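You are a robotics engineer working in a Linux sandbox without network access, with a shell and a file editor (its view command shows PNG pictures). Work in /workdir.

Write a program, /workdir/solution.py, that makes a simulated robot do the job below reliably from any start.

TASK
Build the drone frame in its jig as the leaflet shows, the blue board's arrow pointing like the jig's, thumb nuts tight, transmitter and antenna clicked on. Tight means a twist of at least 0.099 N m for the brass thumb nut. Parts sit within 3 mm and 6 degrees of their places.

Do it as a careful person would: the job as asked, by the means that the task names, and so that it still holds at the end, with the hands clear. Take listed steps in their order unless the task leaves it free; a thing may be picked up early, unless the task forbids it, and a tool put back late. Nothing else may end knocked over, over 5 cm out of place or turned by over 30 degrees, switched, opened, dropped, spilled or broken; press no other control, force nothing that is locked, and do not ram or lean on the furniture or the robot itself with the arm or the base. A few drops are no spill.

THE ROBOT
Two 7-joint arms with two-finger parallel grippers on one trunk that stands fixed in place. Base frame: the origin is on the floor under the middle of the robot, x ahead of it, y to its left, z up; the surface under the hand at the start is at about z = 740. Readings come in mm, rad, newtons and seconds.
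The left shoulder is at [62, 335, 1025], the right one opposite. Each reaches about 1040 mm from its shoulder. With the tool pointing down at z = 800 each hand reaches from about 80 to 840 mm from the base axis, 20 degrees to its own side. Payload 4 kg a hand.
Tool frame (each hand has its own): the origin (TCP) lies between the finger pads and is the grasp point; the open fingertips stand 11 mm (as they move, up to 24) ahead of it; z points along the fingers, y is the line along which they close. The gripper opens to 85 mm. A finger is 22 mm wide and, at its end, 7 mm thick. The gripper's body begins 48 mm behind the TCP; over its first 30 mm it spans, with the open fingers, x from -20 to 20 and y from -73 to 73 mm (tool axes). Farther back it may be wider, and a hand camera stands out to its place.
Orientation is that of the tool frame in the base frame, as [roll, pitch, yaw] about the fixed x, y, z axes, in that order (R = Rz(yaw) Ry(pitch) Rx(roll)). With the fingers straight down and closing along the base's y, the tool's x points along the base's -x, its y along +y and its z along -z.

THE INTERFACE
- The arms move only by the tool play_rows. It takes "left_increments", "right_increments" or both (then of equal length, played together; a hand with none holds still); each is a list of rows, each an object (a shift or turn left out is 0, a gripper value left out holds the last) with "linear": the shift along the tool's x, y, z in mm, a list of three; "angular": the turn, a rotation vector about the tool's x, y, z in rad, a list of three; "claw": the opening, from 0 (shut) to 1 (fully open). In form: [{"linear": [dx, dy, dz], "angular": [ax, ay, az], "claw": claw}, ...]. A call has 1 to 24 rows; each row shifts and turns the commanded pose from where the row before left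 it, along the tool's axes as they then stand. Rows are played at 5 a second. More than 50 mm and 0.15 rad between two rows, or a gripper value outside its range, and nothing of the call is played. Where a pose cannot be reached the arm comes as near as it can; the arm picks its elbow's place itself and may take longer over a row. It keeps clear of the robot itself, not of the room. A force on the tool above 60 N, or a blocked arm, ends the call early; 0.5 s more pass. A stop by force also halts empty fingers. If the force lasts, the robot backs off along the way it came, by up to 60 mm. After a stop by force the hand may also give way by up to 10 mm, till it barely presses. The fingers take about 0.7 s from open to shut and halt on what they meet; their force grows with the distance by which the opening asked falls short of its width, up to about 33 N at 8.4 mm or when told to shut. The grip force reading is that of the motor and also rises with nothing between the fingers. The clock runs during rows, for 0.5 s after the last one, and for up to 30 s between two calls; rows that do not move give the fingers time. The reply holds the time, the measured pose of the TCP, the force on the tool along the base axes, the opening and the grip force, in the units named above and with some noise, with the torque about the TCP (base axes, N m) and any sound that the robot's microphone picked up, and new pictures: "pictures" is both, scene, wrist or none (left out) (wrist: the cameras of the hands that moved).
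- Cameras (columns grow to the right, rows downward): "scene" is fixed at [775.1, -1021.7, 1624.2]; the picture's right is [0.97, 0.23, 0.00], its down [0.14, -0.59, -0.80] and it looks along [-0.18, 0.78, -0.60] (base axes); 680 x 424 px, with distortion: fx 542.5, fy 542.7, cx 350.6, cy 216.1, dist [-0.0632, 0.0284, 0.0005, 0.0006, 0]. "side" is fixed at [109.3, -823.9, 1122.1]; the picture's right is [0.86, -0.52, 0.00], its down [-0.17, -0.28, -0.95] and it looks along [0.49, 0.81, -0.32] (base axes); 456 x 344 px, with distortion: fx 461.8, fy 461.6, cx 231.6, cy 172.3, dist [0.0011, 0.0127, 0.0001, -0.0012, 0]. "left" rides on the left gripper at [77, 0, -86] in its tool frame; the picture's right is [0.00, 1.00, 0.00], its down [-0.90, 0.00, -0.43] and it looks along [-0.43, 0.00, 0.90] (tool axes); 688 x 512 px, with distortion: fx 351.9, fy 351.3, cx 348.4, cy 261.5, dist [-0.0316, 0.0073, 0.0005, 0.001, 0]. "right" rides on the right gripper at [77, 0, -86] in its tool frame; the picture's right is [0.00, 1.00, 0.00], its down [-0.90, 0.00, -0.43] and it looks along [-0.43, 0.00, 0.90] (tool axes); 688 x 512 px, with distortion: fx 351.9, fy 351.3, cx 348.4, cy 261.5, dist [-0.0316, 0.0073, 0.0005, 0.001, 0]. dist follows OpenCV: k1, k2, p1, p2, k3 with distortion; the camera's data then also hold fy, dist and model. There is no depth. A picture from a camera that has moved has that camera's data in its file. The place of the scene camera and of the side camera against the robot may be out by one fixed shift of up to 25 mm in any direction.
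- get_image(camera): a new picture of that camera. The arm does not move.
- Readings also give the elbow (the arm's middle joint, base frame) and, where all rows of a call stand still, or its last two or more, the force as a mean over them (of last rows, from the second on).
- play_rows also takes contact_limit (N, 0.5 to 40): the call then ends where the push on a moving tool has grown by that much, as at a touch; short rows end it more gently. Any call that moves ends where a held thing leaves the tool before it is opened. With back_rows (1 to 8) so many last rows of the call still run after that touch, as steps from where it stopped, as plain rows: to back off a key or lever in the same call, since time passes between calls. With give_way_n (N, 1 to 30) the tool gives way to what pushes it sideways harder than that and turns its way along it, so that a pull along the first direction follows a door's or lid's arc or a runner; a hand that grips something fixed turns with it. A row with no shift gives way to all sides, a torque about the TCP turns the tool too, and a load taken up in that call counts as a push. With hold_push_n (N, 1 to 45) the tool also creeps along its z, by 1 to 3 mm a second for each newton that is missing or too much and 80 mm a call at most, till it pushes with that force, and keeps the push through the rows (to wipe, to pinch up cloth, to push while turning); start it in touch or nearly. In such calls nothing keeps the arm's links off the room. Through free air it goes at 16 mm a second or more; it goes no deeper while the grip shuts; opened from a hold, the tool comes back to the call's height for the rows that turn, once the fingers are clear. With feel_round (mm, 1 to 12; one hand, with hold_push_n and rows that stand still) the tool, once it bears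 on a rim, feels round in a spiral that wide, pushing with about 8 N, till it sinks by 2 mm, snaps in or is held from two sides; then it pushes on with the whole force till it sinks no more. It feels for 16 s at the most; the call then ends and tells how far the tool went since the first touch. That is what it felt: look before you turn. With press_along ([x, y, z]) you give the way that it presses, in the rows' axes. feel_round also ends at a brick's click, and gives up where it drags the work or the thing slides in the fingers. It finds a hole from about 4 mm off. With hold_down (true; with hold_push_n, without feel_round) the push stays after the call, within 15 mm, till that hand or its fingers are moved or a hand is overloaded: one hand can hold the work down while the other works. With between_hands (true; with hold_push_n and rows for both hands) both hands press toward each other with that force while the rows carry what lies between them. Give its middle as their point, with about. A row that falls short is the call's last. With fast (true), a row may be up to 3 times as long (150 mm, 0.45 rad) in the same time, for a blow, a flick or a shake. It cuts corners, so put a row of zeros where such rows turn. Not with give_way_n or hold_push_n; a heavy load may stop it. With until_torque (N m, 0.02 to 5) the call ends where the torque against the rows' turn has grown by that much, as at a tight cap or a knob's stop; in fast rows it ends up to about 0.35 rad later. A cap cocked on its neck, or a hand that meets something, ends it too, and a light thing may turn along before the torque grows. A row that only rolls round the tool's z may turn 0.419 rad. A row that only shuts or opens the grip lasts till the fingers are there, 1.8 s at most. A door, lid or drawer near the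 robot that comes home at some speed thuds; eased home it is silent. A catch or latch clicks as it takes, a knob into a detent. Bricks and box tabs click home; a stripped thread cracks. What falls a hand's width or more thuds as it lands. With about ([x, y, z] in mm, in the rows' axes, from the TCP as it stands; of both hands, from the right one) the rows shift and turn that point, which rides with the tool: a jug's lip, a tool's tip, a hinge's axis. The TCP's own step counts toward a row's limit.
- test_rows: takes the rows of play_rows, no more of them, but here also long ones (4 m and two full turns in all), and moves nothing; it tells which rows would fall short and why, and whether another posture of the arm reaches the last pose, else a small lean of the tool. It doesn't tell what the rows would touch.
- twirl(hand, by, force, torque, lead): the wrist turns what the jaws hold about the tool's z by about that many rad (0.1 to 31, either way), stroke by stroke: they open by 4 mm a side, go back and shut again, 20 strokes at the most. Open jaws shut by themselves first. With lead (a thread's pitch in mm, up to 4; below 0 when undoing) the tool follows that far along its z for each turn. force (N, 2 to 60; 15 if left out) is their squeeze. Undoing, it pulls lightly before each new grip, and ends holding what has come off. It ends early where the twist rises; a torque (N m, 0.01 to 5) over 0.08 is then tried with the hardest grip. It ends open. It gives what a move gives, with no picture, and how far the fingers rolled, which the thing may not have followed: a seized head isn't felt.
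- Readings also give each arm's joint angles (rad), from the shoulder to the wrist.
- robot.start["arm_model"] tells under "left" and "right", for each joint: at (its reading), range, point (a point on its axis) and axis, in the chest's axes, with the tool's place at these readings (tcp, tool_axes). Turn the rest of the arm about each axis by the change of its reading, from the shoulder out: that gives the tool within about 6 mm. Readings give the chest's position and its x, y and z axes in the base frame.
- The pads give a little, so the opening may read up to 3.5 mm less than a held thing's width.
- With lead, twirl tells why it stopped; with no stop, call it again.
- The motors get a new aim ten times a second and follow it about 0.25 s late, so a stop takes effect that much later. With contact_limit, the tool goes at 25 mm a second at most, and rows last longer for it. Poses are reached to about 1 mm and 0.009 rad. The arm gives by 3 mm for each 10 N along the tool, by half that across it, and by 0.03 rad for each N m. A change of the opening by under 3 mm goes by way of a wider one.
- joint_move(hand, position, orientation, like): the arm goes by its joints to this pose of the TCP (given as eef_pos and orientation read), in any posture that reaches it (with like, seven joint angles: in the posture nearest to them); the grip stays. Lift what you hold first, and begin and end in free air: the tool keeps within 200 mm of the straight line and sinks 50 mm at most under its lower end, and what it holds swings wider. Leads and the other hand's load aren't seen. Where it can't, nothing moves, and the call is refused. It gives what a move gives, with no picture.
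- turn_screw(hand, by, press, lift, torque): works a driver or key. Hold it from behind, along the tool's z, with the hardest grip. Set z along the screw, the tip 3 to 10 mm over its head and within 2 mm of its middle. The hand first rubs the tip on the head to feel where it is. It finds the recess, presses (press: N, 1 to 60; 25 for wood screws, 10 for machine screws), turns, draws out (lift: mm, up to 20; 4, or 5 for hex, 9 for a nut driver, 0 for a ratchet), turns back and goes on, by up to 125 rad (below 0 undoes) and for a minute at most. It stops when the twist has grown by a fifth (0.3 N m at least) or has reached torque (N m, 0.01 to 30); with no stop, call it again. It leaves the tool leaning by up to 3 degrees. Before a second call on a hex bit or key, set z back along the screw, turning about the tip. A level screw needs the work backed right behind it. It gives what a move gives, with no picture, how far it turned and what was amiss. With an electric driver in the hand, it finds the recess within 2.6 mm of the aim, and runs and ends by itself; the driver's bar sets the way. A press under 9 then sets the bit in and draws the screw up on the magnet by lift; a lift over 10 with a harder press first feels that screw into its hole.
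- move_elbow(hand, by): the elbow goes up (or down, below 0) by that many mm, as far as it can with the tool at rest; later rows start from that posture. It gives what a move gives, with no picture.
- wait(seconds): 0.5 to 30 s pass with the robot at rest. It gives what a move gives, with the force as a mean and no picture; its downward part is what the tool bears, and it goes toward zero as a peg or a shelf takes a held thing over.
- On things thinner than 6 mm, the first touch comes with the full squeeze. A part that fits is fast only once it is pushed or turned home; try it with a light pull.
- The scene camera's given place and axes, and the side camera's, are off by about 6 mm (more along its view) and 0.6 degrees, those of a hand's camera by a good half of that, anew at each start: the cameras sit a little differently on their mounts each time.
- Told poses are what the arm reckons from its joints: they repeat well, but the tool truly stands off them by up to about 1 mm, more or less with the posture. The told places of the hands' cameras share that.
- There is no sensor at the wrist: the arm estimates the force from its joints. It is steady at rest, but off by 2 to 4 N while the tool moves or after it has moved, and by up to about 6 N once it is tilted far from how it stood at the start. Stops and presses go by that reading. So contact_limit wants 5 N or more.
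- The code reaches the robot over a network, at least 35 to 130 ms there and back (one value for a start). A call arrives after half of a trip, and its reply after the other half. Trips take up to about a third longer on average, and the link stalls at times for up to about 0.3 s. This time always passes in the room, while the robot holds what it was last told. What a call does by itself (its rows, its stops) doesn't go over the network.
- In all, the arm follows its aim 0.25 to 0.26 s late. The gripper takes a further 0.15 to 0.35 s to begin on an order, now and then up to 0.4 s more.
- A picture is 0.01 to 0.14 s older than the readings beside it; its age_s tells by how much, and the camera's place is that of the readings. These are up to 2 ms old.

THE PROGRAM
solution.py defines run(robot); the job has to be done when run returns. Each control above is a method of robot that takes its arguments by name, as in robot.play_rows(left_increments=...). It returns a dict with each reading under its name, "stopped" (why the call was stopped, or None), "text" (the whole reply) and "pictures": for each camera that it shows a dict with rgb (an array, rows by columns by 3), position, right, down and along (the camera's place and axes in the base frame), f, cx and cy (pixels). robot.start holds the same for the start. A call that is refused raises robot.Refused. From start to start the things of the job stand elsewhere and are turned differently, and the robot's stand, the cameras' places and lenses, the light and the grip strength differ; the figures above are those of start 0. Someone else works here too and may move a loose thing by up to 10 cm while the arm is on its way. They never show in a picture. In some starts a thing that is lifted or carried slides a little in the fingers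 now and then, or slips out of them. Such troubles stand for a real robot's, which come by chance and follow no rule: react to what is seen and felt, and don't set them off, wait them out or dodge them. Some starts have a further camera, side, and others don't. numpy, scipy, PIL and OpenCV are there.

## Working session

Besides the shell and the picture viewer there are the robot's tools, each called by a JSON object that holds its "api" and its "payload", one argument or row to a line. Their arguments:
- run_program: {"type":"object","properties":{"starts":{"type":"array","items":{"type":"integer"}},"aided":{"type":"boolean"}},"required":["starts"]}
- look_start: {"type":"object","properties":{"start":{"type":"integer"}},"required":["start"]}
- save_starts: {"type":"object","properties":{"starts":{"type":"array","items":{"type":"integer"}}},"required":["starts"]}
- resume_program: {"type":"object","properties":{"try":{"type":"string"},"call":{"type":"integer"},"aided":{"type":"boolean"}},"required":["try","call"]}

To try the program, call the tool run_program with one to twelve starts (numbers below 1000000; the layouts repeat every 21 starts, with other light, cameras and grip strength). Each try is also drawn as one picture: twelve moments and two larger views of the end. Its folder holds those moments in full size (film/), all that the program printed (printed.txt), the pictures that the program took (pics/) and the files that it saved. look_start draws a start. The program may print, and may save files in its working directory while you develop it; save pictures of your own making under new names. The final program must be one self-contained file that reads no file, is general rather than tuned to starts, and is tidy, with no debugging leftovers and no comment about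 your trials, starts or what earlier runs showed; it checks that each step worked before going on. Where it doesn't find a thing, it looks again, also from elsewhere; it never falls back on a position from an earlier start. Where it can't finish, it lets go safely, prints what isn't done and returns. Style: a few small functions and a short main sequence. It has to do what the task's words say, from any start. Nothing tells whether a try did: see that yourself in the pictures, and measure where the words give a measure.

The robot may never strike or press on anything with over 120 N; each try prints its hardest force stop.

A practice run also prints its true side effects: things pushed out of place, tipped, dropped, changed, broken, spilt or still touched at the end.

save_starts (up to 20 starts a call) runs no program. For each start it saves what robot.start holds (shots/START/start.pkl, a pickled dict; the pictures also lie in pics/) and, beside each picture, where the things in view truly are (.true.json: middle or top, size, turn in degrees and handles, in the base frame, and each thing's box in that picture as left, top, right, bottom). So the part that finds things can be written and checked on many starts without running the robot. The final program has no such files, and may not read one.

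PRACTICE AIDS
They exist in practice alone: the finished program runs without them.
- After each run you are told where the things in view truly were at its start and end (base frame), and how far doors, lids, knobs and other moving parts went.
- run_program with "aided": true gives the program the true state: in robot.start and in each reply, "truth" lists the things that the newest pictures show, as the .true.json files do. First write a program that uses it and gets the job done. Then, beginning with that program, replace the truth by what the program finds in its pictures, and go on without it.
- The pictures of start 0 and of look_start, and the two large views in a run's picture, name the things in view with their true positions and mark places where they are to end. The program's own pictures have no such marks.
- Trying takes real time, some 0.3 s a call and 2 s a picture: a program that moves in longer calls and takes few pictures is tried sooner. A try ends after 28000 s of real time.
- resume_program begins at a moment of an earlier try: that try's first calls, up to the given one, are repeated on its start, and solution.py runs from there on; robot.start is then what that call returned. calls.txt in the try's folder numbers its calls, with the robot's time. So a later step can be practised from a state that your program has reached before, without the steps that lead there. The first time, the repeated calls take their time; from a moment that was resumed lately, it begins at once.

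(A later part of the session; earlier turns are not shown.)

```bash
cd /workdir; ls; wc -l src/*.py
```

```text
at
build.py
cam0.py
crop.py
dev.py
dims.py
dims0.pkl
dims1.pkl
dims2.pkl
dims2.py
dims3.py
dims4.py
e1.py
ed.py
ex
griprect.py
lg
lib0.py
mont.py
off.py
p_click.py
p_resume.py
p_sep.py
p_sep_023.py
p_sep_026.py
p_sep_028.py
p_sep_029.py
p_stress.py
p_survey.py
pfit.py
pics
pv
rect.py
rs
runs
sheet.py
shots
sol.py
solution.py
src
src_016
src_017
src_018
start0
t_absent.py
t_again.py
t_bias.py
t_cal.py
t_cal2.py
t_det.py
t_draw.py
t_held.py
t_jig.py
t_maze.py
t_nut.py
t_ov.py
t_ov2.py
t_pins.py
t_plan.py
t_right.py
t_sim.py
t_top.py
t_visc.py
t_x.py
t_z.py
truth.py
view
  243 src/a_geometry.py
   88 src/b_parts.py
  187 src/c_vision.py
  205 src/d_finding.py
  191 src/e_hand.py
  163 src/f_bench.py
  161 src/g_planning.py
  252 src/h_handling.py
 1490 total
```

```bash
cd /workdir; cat p_sep.py; cat dev.py; cat build.py
```

```text
def fresh_bench(robot):
    import glob
    for f in glob.glob("/workdir/runs/018_start*/state00.pkl"):
        L = {k: p for k, p, _ in _pk.load(open(f, "rb"))["loose"]}
        T = {t["name"]: t for t in robot.start["truth"]}
        if norm(L["top plate"][:2, 3] - T["top plate"]["centre"][:2]) < 4:
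            b = resume_bench(robot, f.split("/")[-2], 0)
            for h in b.hands:
                h.claw = 1.0
            return b

def line_of_pull(rel, stalls=0):
    grid = np.array(list(product(range(-48, 49, 2), range(-24, 25, 2), (2,))), float)
    spots = apply(rel, grid)
    beyond = plan_distance(SHAPES["middle plate"].solids[:1], *spots.T[:2])
    centre = spots[beyond < 0].mean(0)
    axis = (stalls + (min(spots[:, 1].max(), -spots[:, 1].min()) < 35)) % 2
    way = np.eye(3)[axis] * np.sign(rel[axis, 3])
    plate, pad = SHAPES["top plate"].solids[:, None]
    free = (beyond > 4) | (plan_distance(pad, *grid.T[:2]) < -4)
    spots = spots[free & (plan_distance(plate, *(grid + 12 * way @ rel[:3, :3]).T[:2]) < 0)]
    def cost(pin, spot):
        along = unit(spot - pin)
        return angle(along, way) ** 2 + (np.cross(along, centre - pin)[2] / 15) ** 2 + max(55 - norm(spot - pin), 0)
    return min(product(np.c_[CORNERS * PIN, [2] * 4], spots), key=lambda ends: cost(*ends))

def pair_place(bench, hand, top, rel):
    mid, grip = hand.held, inverse(hand.hold)
    pin, spot = line_of_pull(rel)
    along = unit(spot - pin)
    ground = np.vstack([mid.shape.skin[::3] - 25 * along, apply(rel, top.shape.skin[::3]) + 25 * along, mid.shape.skin[::3]]) * (1, 1, 0)
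    others = [t for t in bench.things if t not in (mid, top)]
    yaws = np.add.outer((np.pi / 2, -np.pi / 2), (0, 0.3, -0.3)).ravel() - np.arctan2(along[1], along[0])
    places = np.array([pose((x, y, TABLE + 1), Z * yaw) @ pose(-(pin + spot) / 2 * (1, 1, 0)) for x, y, yaw in product(range(300, 600, 20), range(-200, 201, 20), yaws)])
    costs = norm(places[:, :2, 3] - (450, 0)) / 150 + hand.strain(places @ grip)
    ranked = places[np.argsort(costs)][:(costs < 90).sum()]
    rooms = np.array([clearance(apply(p, ground), others).min() for p in ranked])
    trace("EXP", "room", rooms.max())
    return ranked[np.argmax(rooms > min(25, rooms.max() - 1))]

def run(robot):
    bench = fresh_bench(robot)
    mid, top = (next(p for p in bench.loose if p.kind == k) for k in ("middle plate", "top plate"))
    for _ in range(4):
        try:
            plan = pick(bench, mid, []); break
        except Failed as e:
            trace("TROUBLE", e); free_hands(bench)
    rel = inverse(mid.pose) @ top.pose
    h = plan.hand
    place = pair_place(bench, h, top, rel)
    trace("EXP", "place", place)
    h.travel(raised(place, 12) @ inverse(h.hold)); h.lower(16); let_go(h)
    mid.pose = place
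    def see(hand, what):
        nonlocal rel
        hand.open(85, wait=False)
        view = bench.use(hand).look_at(apply(mid.pose, rel[:3, 3] / 2), 240)
        mid.expect((8, 8, 0.3), (0.003, 0.003, 0.1), pose((*mid.pose[:2, 3], TABLE + 1), Z * np.arctan2(*mid.pose[1::-1, 0]))); s1 = refit(mid, [view])
        top.expect((4, 4, 0.3), (0.003, 0.003, 0.08), mid.pose @ rel); s2 = refit(top, [view], [mid]); rel = inverse(mid.pose) @ top.pose
        rel = pose((*rel[:2, 3], -1), Z * np.arctan2(*rel[1::-1, 0]))
        trace("EXP", f"{what} V {rel[0,3]:.1f},{rel[1,3]:.1f} y{np.degrees(np.arctan2(rel[1,0], rel[0,0])):.1f} ({s1:.1f},{s2:.1f})", mid.pose)
    see(h, "start")
    for force in (18, 25, 32):
        pin, spot = apply(mid.pose, line_of_pull(rel))
        out = unit((spot - pin) * (1, 1, 0))
        b, a = sorted(bench.hands, key=lambda hand: -hand.shoulder @ out)
        yaw = np.arctan2(out[1], out[0])
        press = pose(spot, Z * yaw) @ pad_pose(0, 1, 0.25)
        hook = upright(pin + 7 * Z, yaw - np.pi / 2 * np.sign(out[1]), 0.5 * np.cross(out, Z)) @ pose(-Z * fingertip(16))
        trace("EXP", "line", norm(spot - pin), b.side, b.strain(press), a.strain(hook))
        try:
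            bench.use(b).open(0, wait=False); b.travel(raised(press, 12)); b.move(raised(press, 6), within=0.7); b.lower(10)
            b.play([b.aim] * 12, hold_push_n=42, press_along=(-b.aim[2, :3]).tolist(), hold_down=True)
            trace("EXP", "pressed", b.force, b.tool, b.reply["stopped"])
            a.open(16, wait=False); a.travel(pose(-60 * out + 40 * Z) @ hook); a.move(pose(-8 * out + 24 * Z) @ hook, within=0.7)
            a.play(a.line(hook, 4), contact_limit=6)
            trace("EXP", "hooked", difference(hook, a.tool), a.reply["stopped"])
            a0, b0 = a.tool[:3, 3], b.tool[:3, 3]; first = None
            for k in range(12):
                a.play([a.aim] * 24, hold_push_n=force, press_along=(-out @ a.aim[:3, :3]).tolist(), hold_down=True)
                b.note(a.reply); da, db = (a0 - a.tool[:3, 3]) @ out, (b0 - b.tool[:3, 3]) @ out
                first = first or da - db
                if k in (0, 1, 3, 7, 11) or a.reply["stopped"] or da - db > first + 10:
                    trace("EXP", f"F{force} a{da:.1f} b{db:.1f} d{da-db:.1f} dz{a.tool[2,3]-a0[2]:.1f}", a.force, b.force, a.reply["stopped"] or "")
                if da - db > first + 10 or da > 45:
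                    break
            a.aim = a.tool; a.play(a.line(pose(out * (db + 4)) @ a.tool, 4)); a.aim = a.tool; a.move(a.tool @ pose(-45 * Z)); a.move(pose(-60 * out) @ a.aim)
            b.note(a.reply); b.aim = b.tool; b.play(b.line(raised(b.aim, 40), 10)); trace("EXP", "lifted", difference(b.aim, b.tool), difference(a.aim, a.tool))
            see(b, "after")
        except Failed as e:
            trace("TROUBLE", e); return


import pickle as _pk, time as _time, sys as _sys
_LOG = []
_N = [0, 0.0]
def _fmt(a):
    if isinstance(a, Thing):
        return f"<{a.kind} {_fmt(a.pose)}>"
    if isinstance(a, np.ndarray) and a.shape == (4, 4):
        if a[2, 2] < -0.2:
            t = attitude(a); return f"[{t[0]:.2f} {t[1]:.2f} {t[2]:.2f} y{np.degrees(t[3]):.1f} l{np.degrees(t[4]):.1f},{np.degrees(t[5]):.1f}]"
        l = swing(Z, a[:3, 2]); b = turn(-l) @ a
        return f"[{a[0,3]:.2f} {a[1,3]:.2f} {a[2,3]:.2f} y{np.degrees(np.arctan2(b[1,0],b[0,0])):.1f} t{np.degrees(l[0]):.1f},{np.degrees(l[1]):.1f}]"
    if isinstance(a, np.ndarray) and a.shape == (6,):
        return "(" + " ".join(f"{v:.2f}" for v in np.r_[a[:3], np.degrees(a[3:])]) + ")"
    if isinstance(a, np.ndarray):
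        return str(np.round(a, 2).tolist())
    if isinstance(a, (float, np.floating)):
        return f"{a:.2f}"
    if isinstance(a, (list, tuple)):
        return "[" + ", ".join(_fmt(v) for v in a) + "]"
    return str(a)
def trace(what, *args):
    if what == "play":
        h, n, o = args; r = h.reply; _N[1] = r["time"]
        extra = {k: v for k, v in r.items() if not k.startswith(("left_", "right_", "chest", "left joints allow", "right joints allow")) and k not in ("text", "time", "pictures", "truth", "stopped")}
        o = {k: v for k, v in o.items() if k != "press_along"}
        line = f"   . {h.side[0]} {n} {o or ''} {_fmt(h.tool)} e{_fmt(difference(h.tool, h.aim))} g{h.gap} F{h.force.tolist()} q{np.round(h.joints,1).tolist()} {r['stopped'] or ''} {extra or ''}"
    elif what == "picture":
        h, p = args; _N[0] += 1
        with open(f"v{_N[0]:03d}.pkl", "wb") as f:
            q = dict(p); q["rgb"] = cv2.imencode(".png", p["rgb"])[1]
            _pk.dump(dict(picture=q, side=h.side, gap=h.gap, tool=h.tool, mount=h.mount, mounting=h.mounting.pose, grey=getattr(h, 'grey', None)), f)
        line = f"   # picture {_N[0]}"
    elif what == "step":
        b, kind = args; n = len(b.built)
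        pack = lambda ts: [(t.kind, t.pose, t.seat) for t in ts]
        _pk.dump(dict(time=_N[1], pic=_N[0], home=b.home, **dict(zip(['origin'], _N[2:])), fixed=pack(b.fixed), built=pack(b.built), loose=pack(b.loose),
                      hands=[{k: getattr(h, k) for k in ("aim", "claw", "fence", "edge", "mount", "grey", "shoulder", "sense", "rest")} | dict(mounting=h.mounting.pose) for h in b.hands]), open(f"s{_N[1]:06.1f}.pkl", "wb"))
        import os, shutil
        if not os.path.exists(f"state{n:02d}.pkl"):
            shutil.copy(f"s{_N[1]:06.1f}.pkl", f"state{n:02d}.pkl")
        line = f"STEP {n} {kind} cpu {_time.process_time():.0f}"
    else:
        line = what + " " + " ".join(_fmt(a) for a in args)
    with open("log.txt", "a") as f:
        f.write(f"{_N[1]:7.1f} {line}\n")


def resume_bench(robot, run, n):
    import glob
    d = _pk.load(open(f"/workdir/runs/{run}/state{n:02d}.pkl" if isinstance(n, int) else [f for f in sorted(glob.glob(f"/workdir/runs/{run}/s[0-9]*.pkl")) if float(f[-10:-4]) <= n][-1], "rb")); b = Bench.__new__(Bench); b.hands = []
    for side, s in zip(("left", "right"), d["hands"]):
        h = Hand.__new__(Hand); h.edge = 690 if side == "left" else 440; h.__dict__.update(s); h.robot, h.side, h.held, h.hold, h.heard, h.stuck, h.posture = robot, side, None, None, "", False, np.array([0, .4, 0, 1.4, 0, 1.4, 0])
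        h.mounting = Guess(s["mounting"], 1e-4, 1e-6); b.hands.append(h)
        if robot:
            h.note(robot.start if "left_eef_pos" in robot.start else robot.wait(seconds=0.5)); h.aim = h.tool
    def thing(k, p, seat):
        t = Thing(k, p); t.seat = seat; return t
    b.fixed, b.built, b.loose = ([thing(*a) for a in d[k]] for k in ("fixed", "built", "loose"))
    b.jig, b.home, b.views, b.astray, b.tried = b.fixed[0], d["home"], [], [], []
    _N[2:] = [d.get("origin", run)]
    for i in [*range(1, 10), *range(13, 22)]:
        v = _pk.load(open(f"/workdir/runs/{_N[2]}/v{i:03d}.pkl", "rb")); p = v["picture"]; p["rgb"] = cv2.imdecode(p["rgb"], 1)
        h = b.hands[v["side"] == "right"]; g = getattr(h, "gap", 85), getattr(h, "tool", h.aim); h.gap, h.tool = v["gap"], v.get("tool", camera_pose(p) @ inverse(h.mount)); b.views.append(View(h, p)); h.gap, h.tool = g
    return b
import sys,glob,re
# build.py [final] [extra files...]
args=sys.argv[1:]; final='final' in args
text=''.join(open(f).read() for f in sorted(glob.glob('/workdir/src/*.py')))
if final:
    text=''.join(l for l in text.splitlines(True) if not l.strip().startswith('trace('))
else:
    text+=open('/workdir/dev.py').read()
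    open('/workdir/sol.py','w').write(text)
    text+=''.join(open(f).read() for f in args)
open('/workdir/solution.py','w').write(text)
compile(text,'solution.py','exec'); print(len(text.splitlines()),'lines')
```

```bash
cd /workdir
cat src/a_geometry.py src/b_parts.py
```

```text
"""Builds the drone frame in its jig, step by step as the leaflet shows.

Every part has a small solid model. Parts are found by their colours in the hand cameras' pictures and
located by fitting the model's edges. Poses are 4 x 4 matrices; lengths are in mm, angles in rad.
"""
import re
from collections import Counter, namedtuple
from contextlib import suppress
from functools import cache, cached_property
from itertools import product

import cv2
import numpy as np
from scipy.linalg import block_diag
from scipy.spatial.transform import Rotation

X, Y, Z = np.eye(3)
RANDOM = np.random.default_rng(0)


class Failed(Exception):
    """A step did not work, but may be tried again."""


class Lost(Exception):
    """The job cannot be finished."""


# ---------------------------------------------------------------- poses

def pose(position=(0, 0, 0), rotvec=(0, 0, 0)):
    out = np.eye(4)
    out[:3, :3] = cv2.Rodrigues(np.array(rotvec, float))[0]
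    out[:3, 3] = position
    return out


def turn(rotvec):
    return pose(rotvec=rotvec)


def inverse(frame):
    out = np.eye(4)
    out[:3, :3] = frame[:3, :3].T
    out[:3, 3] = -frame[:3, 3] @ frame[:3, :3]
    return out


def apply(frame, points):
    return np.asarray(points, float) @ frame[:3, :3].T + frame[:3, 3]


def nudged(frame, step):
    """The frame shifted by step[:3] and turned by step[3:] about its own origin."""
    out = turn(step[3:]) @ frame
    out[:3, 3] = frame[:3, 3] + step[:3]
    return out


def difference(goal, frame):
    """The step that nudges frame onto goal."""
    spin = Rotation.from_matrix(goal[:3, :3] @ frame[:3, :3].T).as_rotvec()
    return np.r_[goal[:3, 3] - frame[:3, 3], spin]


def norm(vectors):
    return np.sqrt(np.square(vectors).sum(-1))


def unit(vectors):
    return vectors / (norm(vectors)[..., None] + 1e-9)


def wrapped(angle):
    return (angle + np.pi) % (2 * np.pi) - np.pi


def angle(a, b):
    return np.arccos(np.clip((a * b).sum(-1), -1, 1))


def swing(start, end):
    """The shortest turn from one direction to another."""
    return unit(np.cross(start, end)) * angle(start, end)


def tilt(frames):
    return angle(frames[..., :3, 2], Z)


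# ---------------------------------------------------------------- solid models

def block(paint, x, y, half_x, half_y, low, high, corner=0.0):
    return paint, (x, y, half_x, half_y, corner, low, high)


def rod(paint, x, y, radius, low, high):
    return block(paint, x, y, radius, radius, low, high, radius)


def mirrored(solid, signs=((1, 1), (1, -1))):
    paint, (x, y, *rest) = solid
    return [(paint, (a * x, b * y, *rest)) for a, b in signs]


CORNERS = np.array([(1, 1), (-1, 1), (-1, -1), (1, -1)])


def fourfold(solid):
    return mirrored(solid, CORNERS)


def arrow(paint, y, z, tail, neck, tip, shaft, head):
    side = [(tail, shaft), (neck, shaft), (neck, head)]
    outline = [(x, -w) for x, w in side] + [(tip, 0)] + side[::-1]
    return paint, np.array([(x, y + w, z) for x, w in outline], float)


def spread(length, step, least=0):
    """Evenly spaced fractions of a length."""
    count = max(least, int(length / step + 0.63))
    return (np.arange(count) + 0.5) / max(count, 1)


def outline(solid, step):
    """Points round a solid's ground plan, and their outward normals."""
    x, y, half_x, half_y, corner = solid[:5]
    hubs = (x, y) + CORNERS * (half_x - corner, half_y - corner)
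    points, normals = [], []
    for k in range(4):
        arc = (k + spread(corner * np.pi / 2, step, 3 * (corner > 1))) * np.pi / 2
        along = spread(norm(hubs[k] - hubs[k - 1]), step)[:, None]
        angles = np.r_[np.full(len(along), k * np.pi / 2), arc]
        normals.append(np.c_[np.cos(angles), np.sin(angles)])
        centres = np.r_[hubs[k - 1] + along * (hubs[k] - hubs[k - 1]), np.tile(hubs[k], (len(arc), 1))]
        points.append(centres + corner * normals[-1])
    return np.vstack(points), np.vstack(normals)


def plan_distance(solids, x, y):
    """Signed distance from the solids' ground plans."""
    dx = np.abs(x - solids[:, 0]) - solids[:, 2] + solids[:, 4]
    dy = np.abs(y - solids[:, 1]) - solids[:, 3] + solids[:, 4]
    return np.hypot(np.maximum(dx, 0), np.maximum(dy, 0)) + np.minimum(np.maximum(dx, dy), 0) - solids[:, 4]


def distance(solids, points):
    """Signed distance of each point from the nearest solid."""
    flat = plan_distance(solids, points[:, :1], points[:, 1:2])
    up = np.maximum(solids[:, 5] - points[:, 2:], points[:, 2:] - solids[:, 6])
    return (np.hypot(np.maximum(flat, 0), np.maximum(up, 0)) + np.minimum(np.maximum(flat, up), 0)).min(1)


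def hidden(solids, points, eye):
    """Tells for each point whether a solid lies between it and the eye."""
    rays = eye - points + 1e-9
    low = np.c_[solids[:, :2] - solids[:, 2:4], solids[:, 5]]
    high = np.c_[solids[:, :2] + solids[:, 2:4], solids[:, 6]]
    enter, leave = 0.0, 1.0
    for k in range(3):
        a, b = ((side[:, k] - points[:, k, None]) / rays[:, k, None] for side in (low, high))
        enter, leave = np.maximum(enter, np.minimum(a, b)), np.minimum(leave, np.maximum(a, b))
    i, j = np.nonzero(enter < leave)
    start, ray = points[i, :2], rays[i, :2]
    nearest = ((solids[j, :2] - start) * ray).sum(1) / (ray * ray).sum(1)
    out = np.zeros(len(points), bool)
    for t in (np.clip(nearest, enter[i, j], leave[i, j]), (enter[i, j] + leave[i, j]) / 2):
        out[i[plan_distance(solids[j], *(start + t[:, None] * ray).T) < 0]] = True
    return out


class Shape:
    """A rigid thing made of upright rounded blocks, with holes and printed arrows. Only a share of its rims may be sharp."""

    def __init__(self, pieces, arrows=(), step=2.0, sharp=1.0):
        self.pieces, self.arrows, self.sharp = pieces, arrows, sharp
        self.solids = np.array([solid for paint, solid in pieces if paint != "hole"], float)
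        rims = [self.rim(paint, solid, top, step) for paint, solid in pieces if paint for top in (1, 0)]
        self.rims = np.vstack([np.zeros((0, 10))] + rims + [self.printed(corners, step) for _, corners in arrows])
        self.flanks = np.array([(*(s[:2] + signs * (s[2:4] - s[4])), s[5] + f * (s[6] - s[5]), s[4], *signs)
                                for s in (np.array(solid) for paint, solid in pieces if paint not in (None, "hole"))
                                for signs in CORNERS for f in spread(s[6] - s[5], step, 1)] * 2)
        self.skin = np.vstack([np.c_[ring, np.full(len(ring), z)] for s in self.solids
                               for ring in [outline(s, 5)[0]]
                               for z in np.linspace(s[5], s[6], 2 + int((s[6] - s[5]) / 5))])
        self.middle = (self.skin.min(0) + self.skin.max(0)) / 2
        self.radius = norm(self.skin - self.middle).max()
        self.flip = pose(2 * self.middle * Z, X * np.pi)

    @cached_property
    def patches(self):
        """Some points on each paint, and some on the upper edges."""
        found = {"edge": [self.rims[self.rims[:, 8] > 0, :3] + 0.15 * self.rims[self.rims[:, 8] > 0, 6:9]]}
        holes = np.array([solid for paint, solid in self.pieces if paint == "hole"]).reshape(-1, 7)
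        for paint, solid in self.pieces:
            ring, normals = outline(solid, 2)
            plan = solid[:2] + RANDOM.uniform(-1, 1, (int(solid[2] * solid[3]), 2)) * solid[2:4]
            plan = plan[plan_distance(np.array([solid]), *plan.T) < -0.5]
            points = np.vstack([np.c_[plan, np.full(len(plan), solid[6] + 0.15)]]
                               + [np.c_[ring + 0.1 * normals, np.full(len(ring), z)]
                                  for z in np.arange(solid[5] + 1.5, solid[6] - 1, 3)])
            points = points[(distance(self.solids, points) > 0) & (distance(self.solids, points + 4 * Z) > 0)
                            & (plan_distance(holes, points[:, :1], points[:, 1:2]) > 0.5).all(1)]
            for ink, corners in self.arrows:
                inked = np.array([cv2.pointPolygonTest(np.float32(corners[:, :2]), p[:2], False) > 0 for p in points])
                found.setdefault(ink, []).append(points[inked > 0])
                points = points[inked == 0]
            if paint not in (None, "hole"):
                found.setdefault(paint, []).append(points)
        if len(holes) and self.radius < 25:
            found["hole"] = [holes[:, [0, 1, 6]] + (*corner * 0.4, 0.15) for corner in CORNERS]
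        return {paint: RANDOM.permutation(np.vstack(points))[:70 if paint == "edge" else 35]
                for paint, points in found.items()}

    def rim(self, paint, solid, top, step):
        """Rows of point, tangent, way out of the material and weight along an upper or lower edge."""
        ring, normals = outline(solid, step)
        ones, up = np.ones(len(ring)), 2 * top - 1
        points = np.c_[ring, solid[5 + top] * ones]
        out = np.c_[-normals if paint == "hole" else normals, up * ones]
        weight = (2 if paint == "hole" else 1) * (1 if solid[5 + top] else 0.3)
        rows = np.c_[points, -normals[:, 1], normals[:, 0], 0 * ones, out, weight * ones]
        if paint == "hole":
            return rows
        rows[distance(self.solids, points + out * 0.1) < 0, 8] *= -1
        return rows[distance(self.solids, points + out * (0.1, 0.1, -0.1)) > 0]

    @staticmethod
    def printed(corners, step):
        return np.array([(*(a + f * (b - a)), *unit(b - a), *Z, 1) for a, b in zip(corners, np.roll(corners, 1, 0))
                         for f in spread(norm(b - a), step * 0.7)])

    def edges(self, eye):
        """The rims, and the upright outlines as they are seen from eye; those not there have no weight."""
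        hubs, radius, signs = self.flanks[:, :3], self.flanks[:, 3], self.flanks[:, 4:]
        to_eye = eye[:2] - hubs[:, :2]
        side = np.repeat((1, -1), len(hubs) // 2)
        bearing = np.arctan2(to_eye[:, 1], to_eye[:, 0]) + side * np.arccos(np.minimum(radius / norm(to_eye), 1))
        out = np.c_[np.cos(bearing), np.sin(bearing), 0 * bearing]
        steep = np.minimum(1.4 * norm(to_eye) / norm(eye - hubs), 1)
        weight = (out[:, :2] * signs >= 0).all(1) * (norm(to_eye) > radius + 5) * steep
        flanks = np.c_[hubs + radius[:, None] * out, np.tile(Z, (len(hubs), 1)), out, weight]
        return np.vstack([self.rims, flanks])


# ---------------------------------------------------------------- the kit

TABLE = 740.0
BED = 24.0
STUD = np.array([42.0, 21.0])
PIN = 15.25
ENDS = ((1, 1), (-1, 1))


def motor_arm(paint):
    return Shape([block("grey", 34, 0, 54, 6.29, 0, 5, 2), rod("hole", 0, 0, 2.1, 0, 5), rod("hole", -15, 0, 1.7, 0, 5),
                  rod("metal", 88.1, 0, 14.9, 0, 5), rod(paint, 88.1, 0, 13.85, 8.2, 20.7),
                  rod("orange", 88.1, 0, 11.8, 20.7, 20.8), rod("metal", 88.1, 0, 2.5, 20.8, 34),
                  block("black", 47, 0, 27, 2.95, 5, 5.9),
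                  block("black", 28.05, 0, 4.1, 6.43, 0, 5.9), block("black", 58.1, 0, 4.1, 6.43, 0, 5.9)])


SHAPES = {
    "jig": Shape([block("white", 0, 0, 124.77, 112.28, 0, 9.2, 10.5), block("grey", 0, 0, 68, 17.82, 9.2, 23.8),
                  *mirrored(block("grey", 76.2, 0, 9.1, 33.2, 9.2, 23.8), ENDS),
                  *mirrored(block("grey", 83.2, 0, 2.77, 33.9, 9.2, 28.2), ENDS),
                  *mirrored(block("grey", 86.05, 0, 0.15, 34.13, 9.2, 29.9), ENDS),
                  *fourfold(block("grey", 76.2, 31.7, 9.1, 2.2, 9.2, 28.2)),
                  *fourfold(block("grey", 76.55, 33.98, 9.45, 0.15, 9.2, 29.9)),
                  *fourfold(rod("grey", 98.57, 88.41, 10.8, 9.2, 26.8))],
                 [arrow("orange", -85, 9.2, -29.9, 3.1, 29.8, 7.1, 20.2),
                  arrow("orange", 0, 9.2, 91.1, 107.6, 120.8, 3.5, 10.2)], step=3),
    "finger pads": Shape([*mirrored(block("black", -0.8, 46.75, 9.8, 4.15, -24, 10.65)),
                          *mirrored(block(None, 0, 58, 7.5, 8, -30, 5)), *mirrored(block(None, 0, 56, 14, 15, -60, -22))],
                         step=1),
    "leaflet": Shape([block(None, 0, 150, 211, 150, -9, 0), block(None, 0, 150, 175, 150, -120, 0),
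                      block("red", -164, 137, 9, 7, 0, 0.1), block("brass", -133, 84, 7, 7, 0, 0.1),
                      block("teal", 21, 61, 8, 5, 0, 0.1), block("teal", 143, 46, 8, 5, 0, 0.1)]),
    "bottom plate": Shape([block("black", 0, 0, 80.1, 29, 0, 3, 6), *fourfold(rod("metal", *STUD, 2, 3, 49.6)),
                           *fourfold(rod("metal", 32.36, 9.51, 1.35, 3, 6.8))]),
    "orange arm": motor_arm("orange metal"),
    "silver arm": motor_arm("metal"),
    "middle plate": Shape([block("grey", 0, 0, 79.1, 28.1, 0, 2, 5.4), *fourfold(rod("hole", *STUD, 2.1, 0, 2)),
                           *fourfold(rod("brass", PIN, PIN, 1.95, 2, 21.2)),
                           *mirrored(rod("faint", -66, 10, 1.44, 2, 8.1))]),
    "transmitter": Shape([block("metal", 0, 0, 13.1, 14.1, 0, 10, 2.45), rod("brass", -5, 0, 2.5, 10, 15.5),
                          *mirrored(rod("hole", 0, 10, 1.7, 0, 10))], step=1.5),
    "red board": Shape([block("red", 0, 0, 20.6, 20.6, 0, 6.5, 4.35), *fourfold(rod("hole", PIN, PIN, 2.05, 0, 6.5))]),
    "blue board": Shape([block("blue", 0, 0, 19.46, 19.46, 3.1, 5, 3), block("metal", -16, 0, 3.54, 4.27, 5, 7),
                         *fourfold(rod("white", PIN, PIN, 3.8, 0, 7.5)), *fourfold(rod("hole", PIN, PIN, 2.2, 0, 7.5)),
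                         *mirrored(block("white", 0, 16.5, 9, 3, 3.1, 7.7))],
                        [arrow("white", 0, 5.1, -6.24, 5.87, 16.08, 2.77, 7.74)]),
    "spacer": Shape([rod("purple", 0, 0, 5.45, 0, 30), rod("hole", 0, 0, 2.17, 0, 30)], step=1.2),
    "camera": Shape([*mirrored(rod("orange", 0, 21, 8.4, 0, 18)), *mirrored(rod("hole", 0, 21, 5.93, 0, 18)),
                     *mirrored(block("orange", 15, 13.55, 8.86, 2.83, 0, 18)), block("black", 13, 0, 8.9, 10.75, 0.5, 19),
                     block(None, 27.5, 0, 5, 6.5, 3.5, 16.5)], step=1.5),
    "top plate": Shape([block("grey", 0, 0, 52.1, 28.1, 0, 2, 5.4), block("teal", 0, 0, 25.85, 17.93, 2, 3.7, 0.5),
                        *fourfold(rod("hole", *STUD, 2.1, 0, 2))]),
    "nut": Shape([rod("brass", 0, 0, 7.75, 3.3, 10.5), rod("brass", 0, 0, 5.7, 0, 3.3), rod("hole", 0, 0, 2.2, 0, 10.5)],
                 step=1.2),
    "antenna": Shape([rod("brass", 0, 0, 5.9, 0, 12.8), rod("black", 0, 0, 1.86, 12.8, 44),
                      rod("red", 0, 0, 7.9, 44, 56.3)], step=1.5, sharp=0.7),
}
# How many ways round a part fits its seat.
WAYS = {"bottom plate": 2, "top plate": 2, "red board": 4, "spacer": 16, "nut": 16, "antenna": 16}
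ARMS = ("orange arm", "silver arm")
CLICKING = ("transmitter", "antenna")
FASTENED = (*CLICKING, "nut")


def ways_round(kind, seat):
    return [seat @ turn(Z * yaw) for yaw in np.linspace(0, 2 * np.pi, WAYS.get(kind, 1), endpoint=False)]


def fingertip(gap):
    """How far the fingertips stand ahead of the TCP."""
    return np.sqrt(57.5 ** 2 - (gap / 2 - 5.7) ** 2) - 32.9


@cache
def gripper(gap, whole=True):
    """The hand in the tool frame, or just as much of it as its own camera sees."""
    tip, inner = fingertip(gap), gap / 2
    pieces = [piece for half_x, near, far, low, high in (
        (11, inner, inner + 7.3, tip - 37.5, tip), (7.5, inner + 7, inner + 13, tip - 22, tip - 6.5),
        (8, inner + 7, inner + 17, tip - 38, tip - 22),
        (14, inner + 1, inner + 23, tip - 44, tip - 37), (15, inner + 3, inner + 32, tip - 56, tip - 44),
        (20, inner + 4, min(inner + 42, 73), -60, tip - 52), (20, 0, 60, -100, -48))
        for piece in mirrored(block(None, 0, (near + far) / 2, half_x, (far - near) / 2, low, high))]
    body = [rod(None, 0, 0, 45, -260, -100), block(None, 68, 0, 31, 22, -165, -82), block(None, -43, 0, 12, 20, -120, -82)]
    return Shape(pieces + body * whole)
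```

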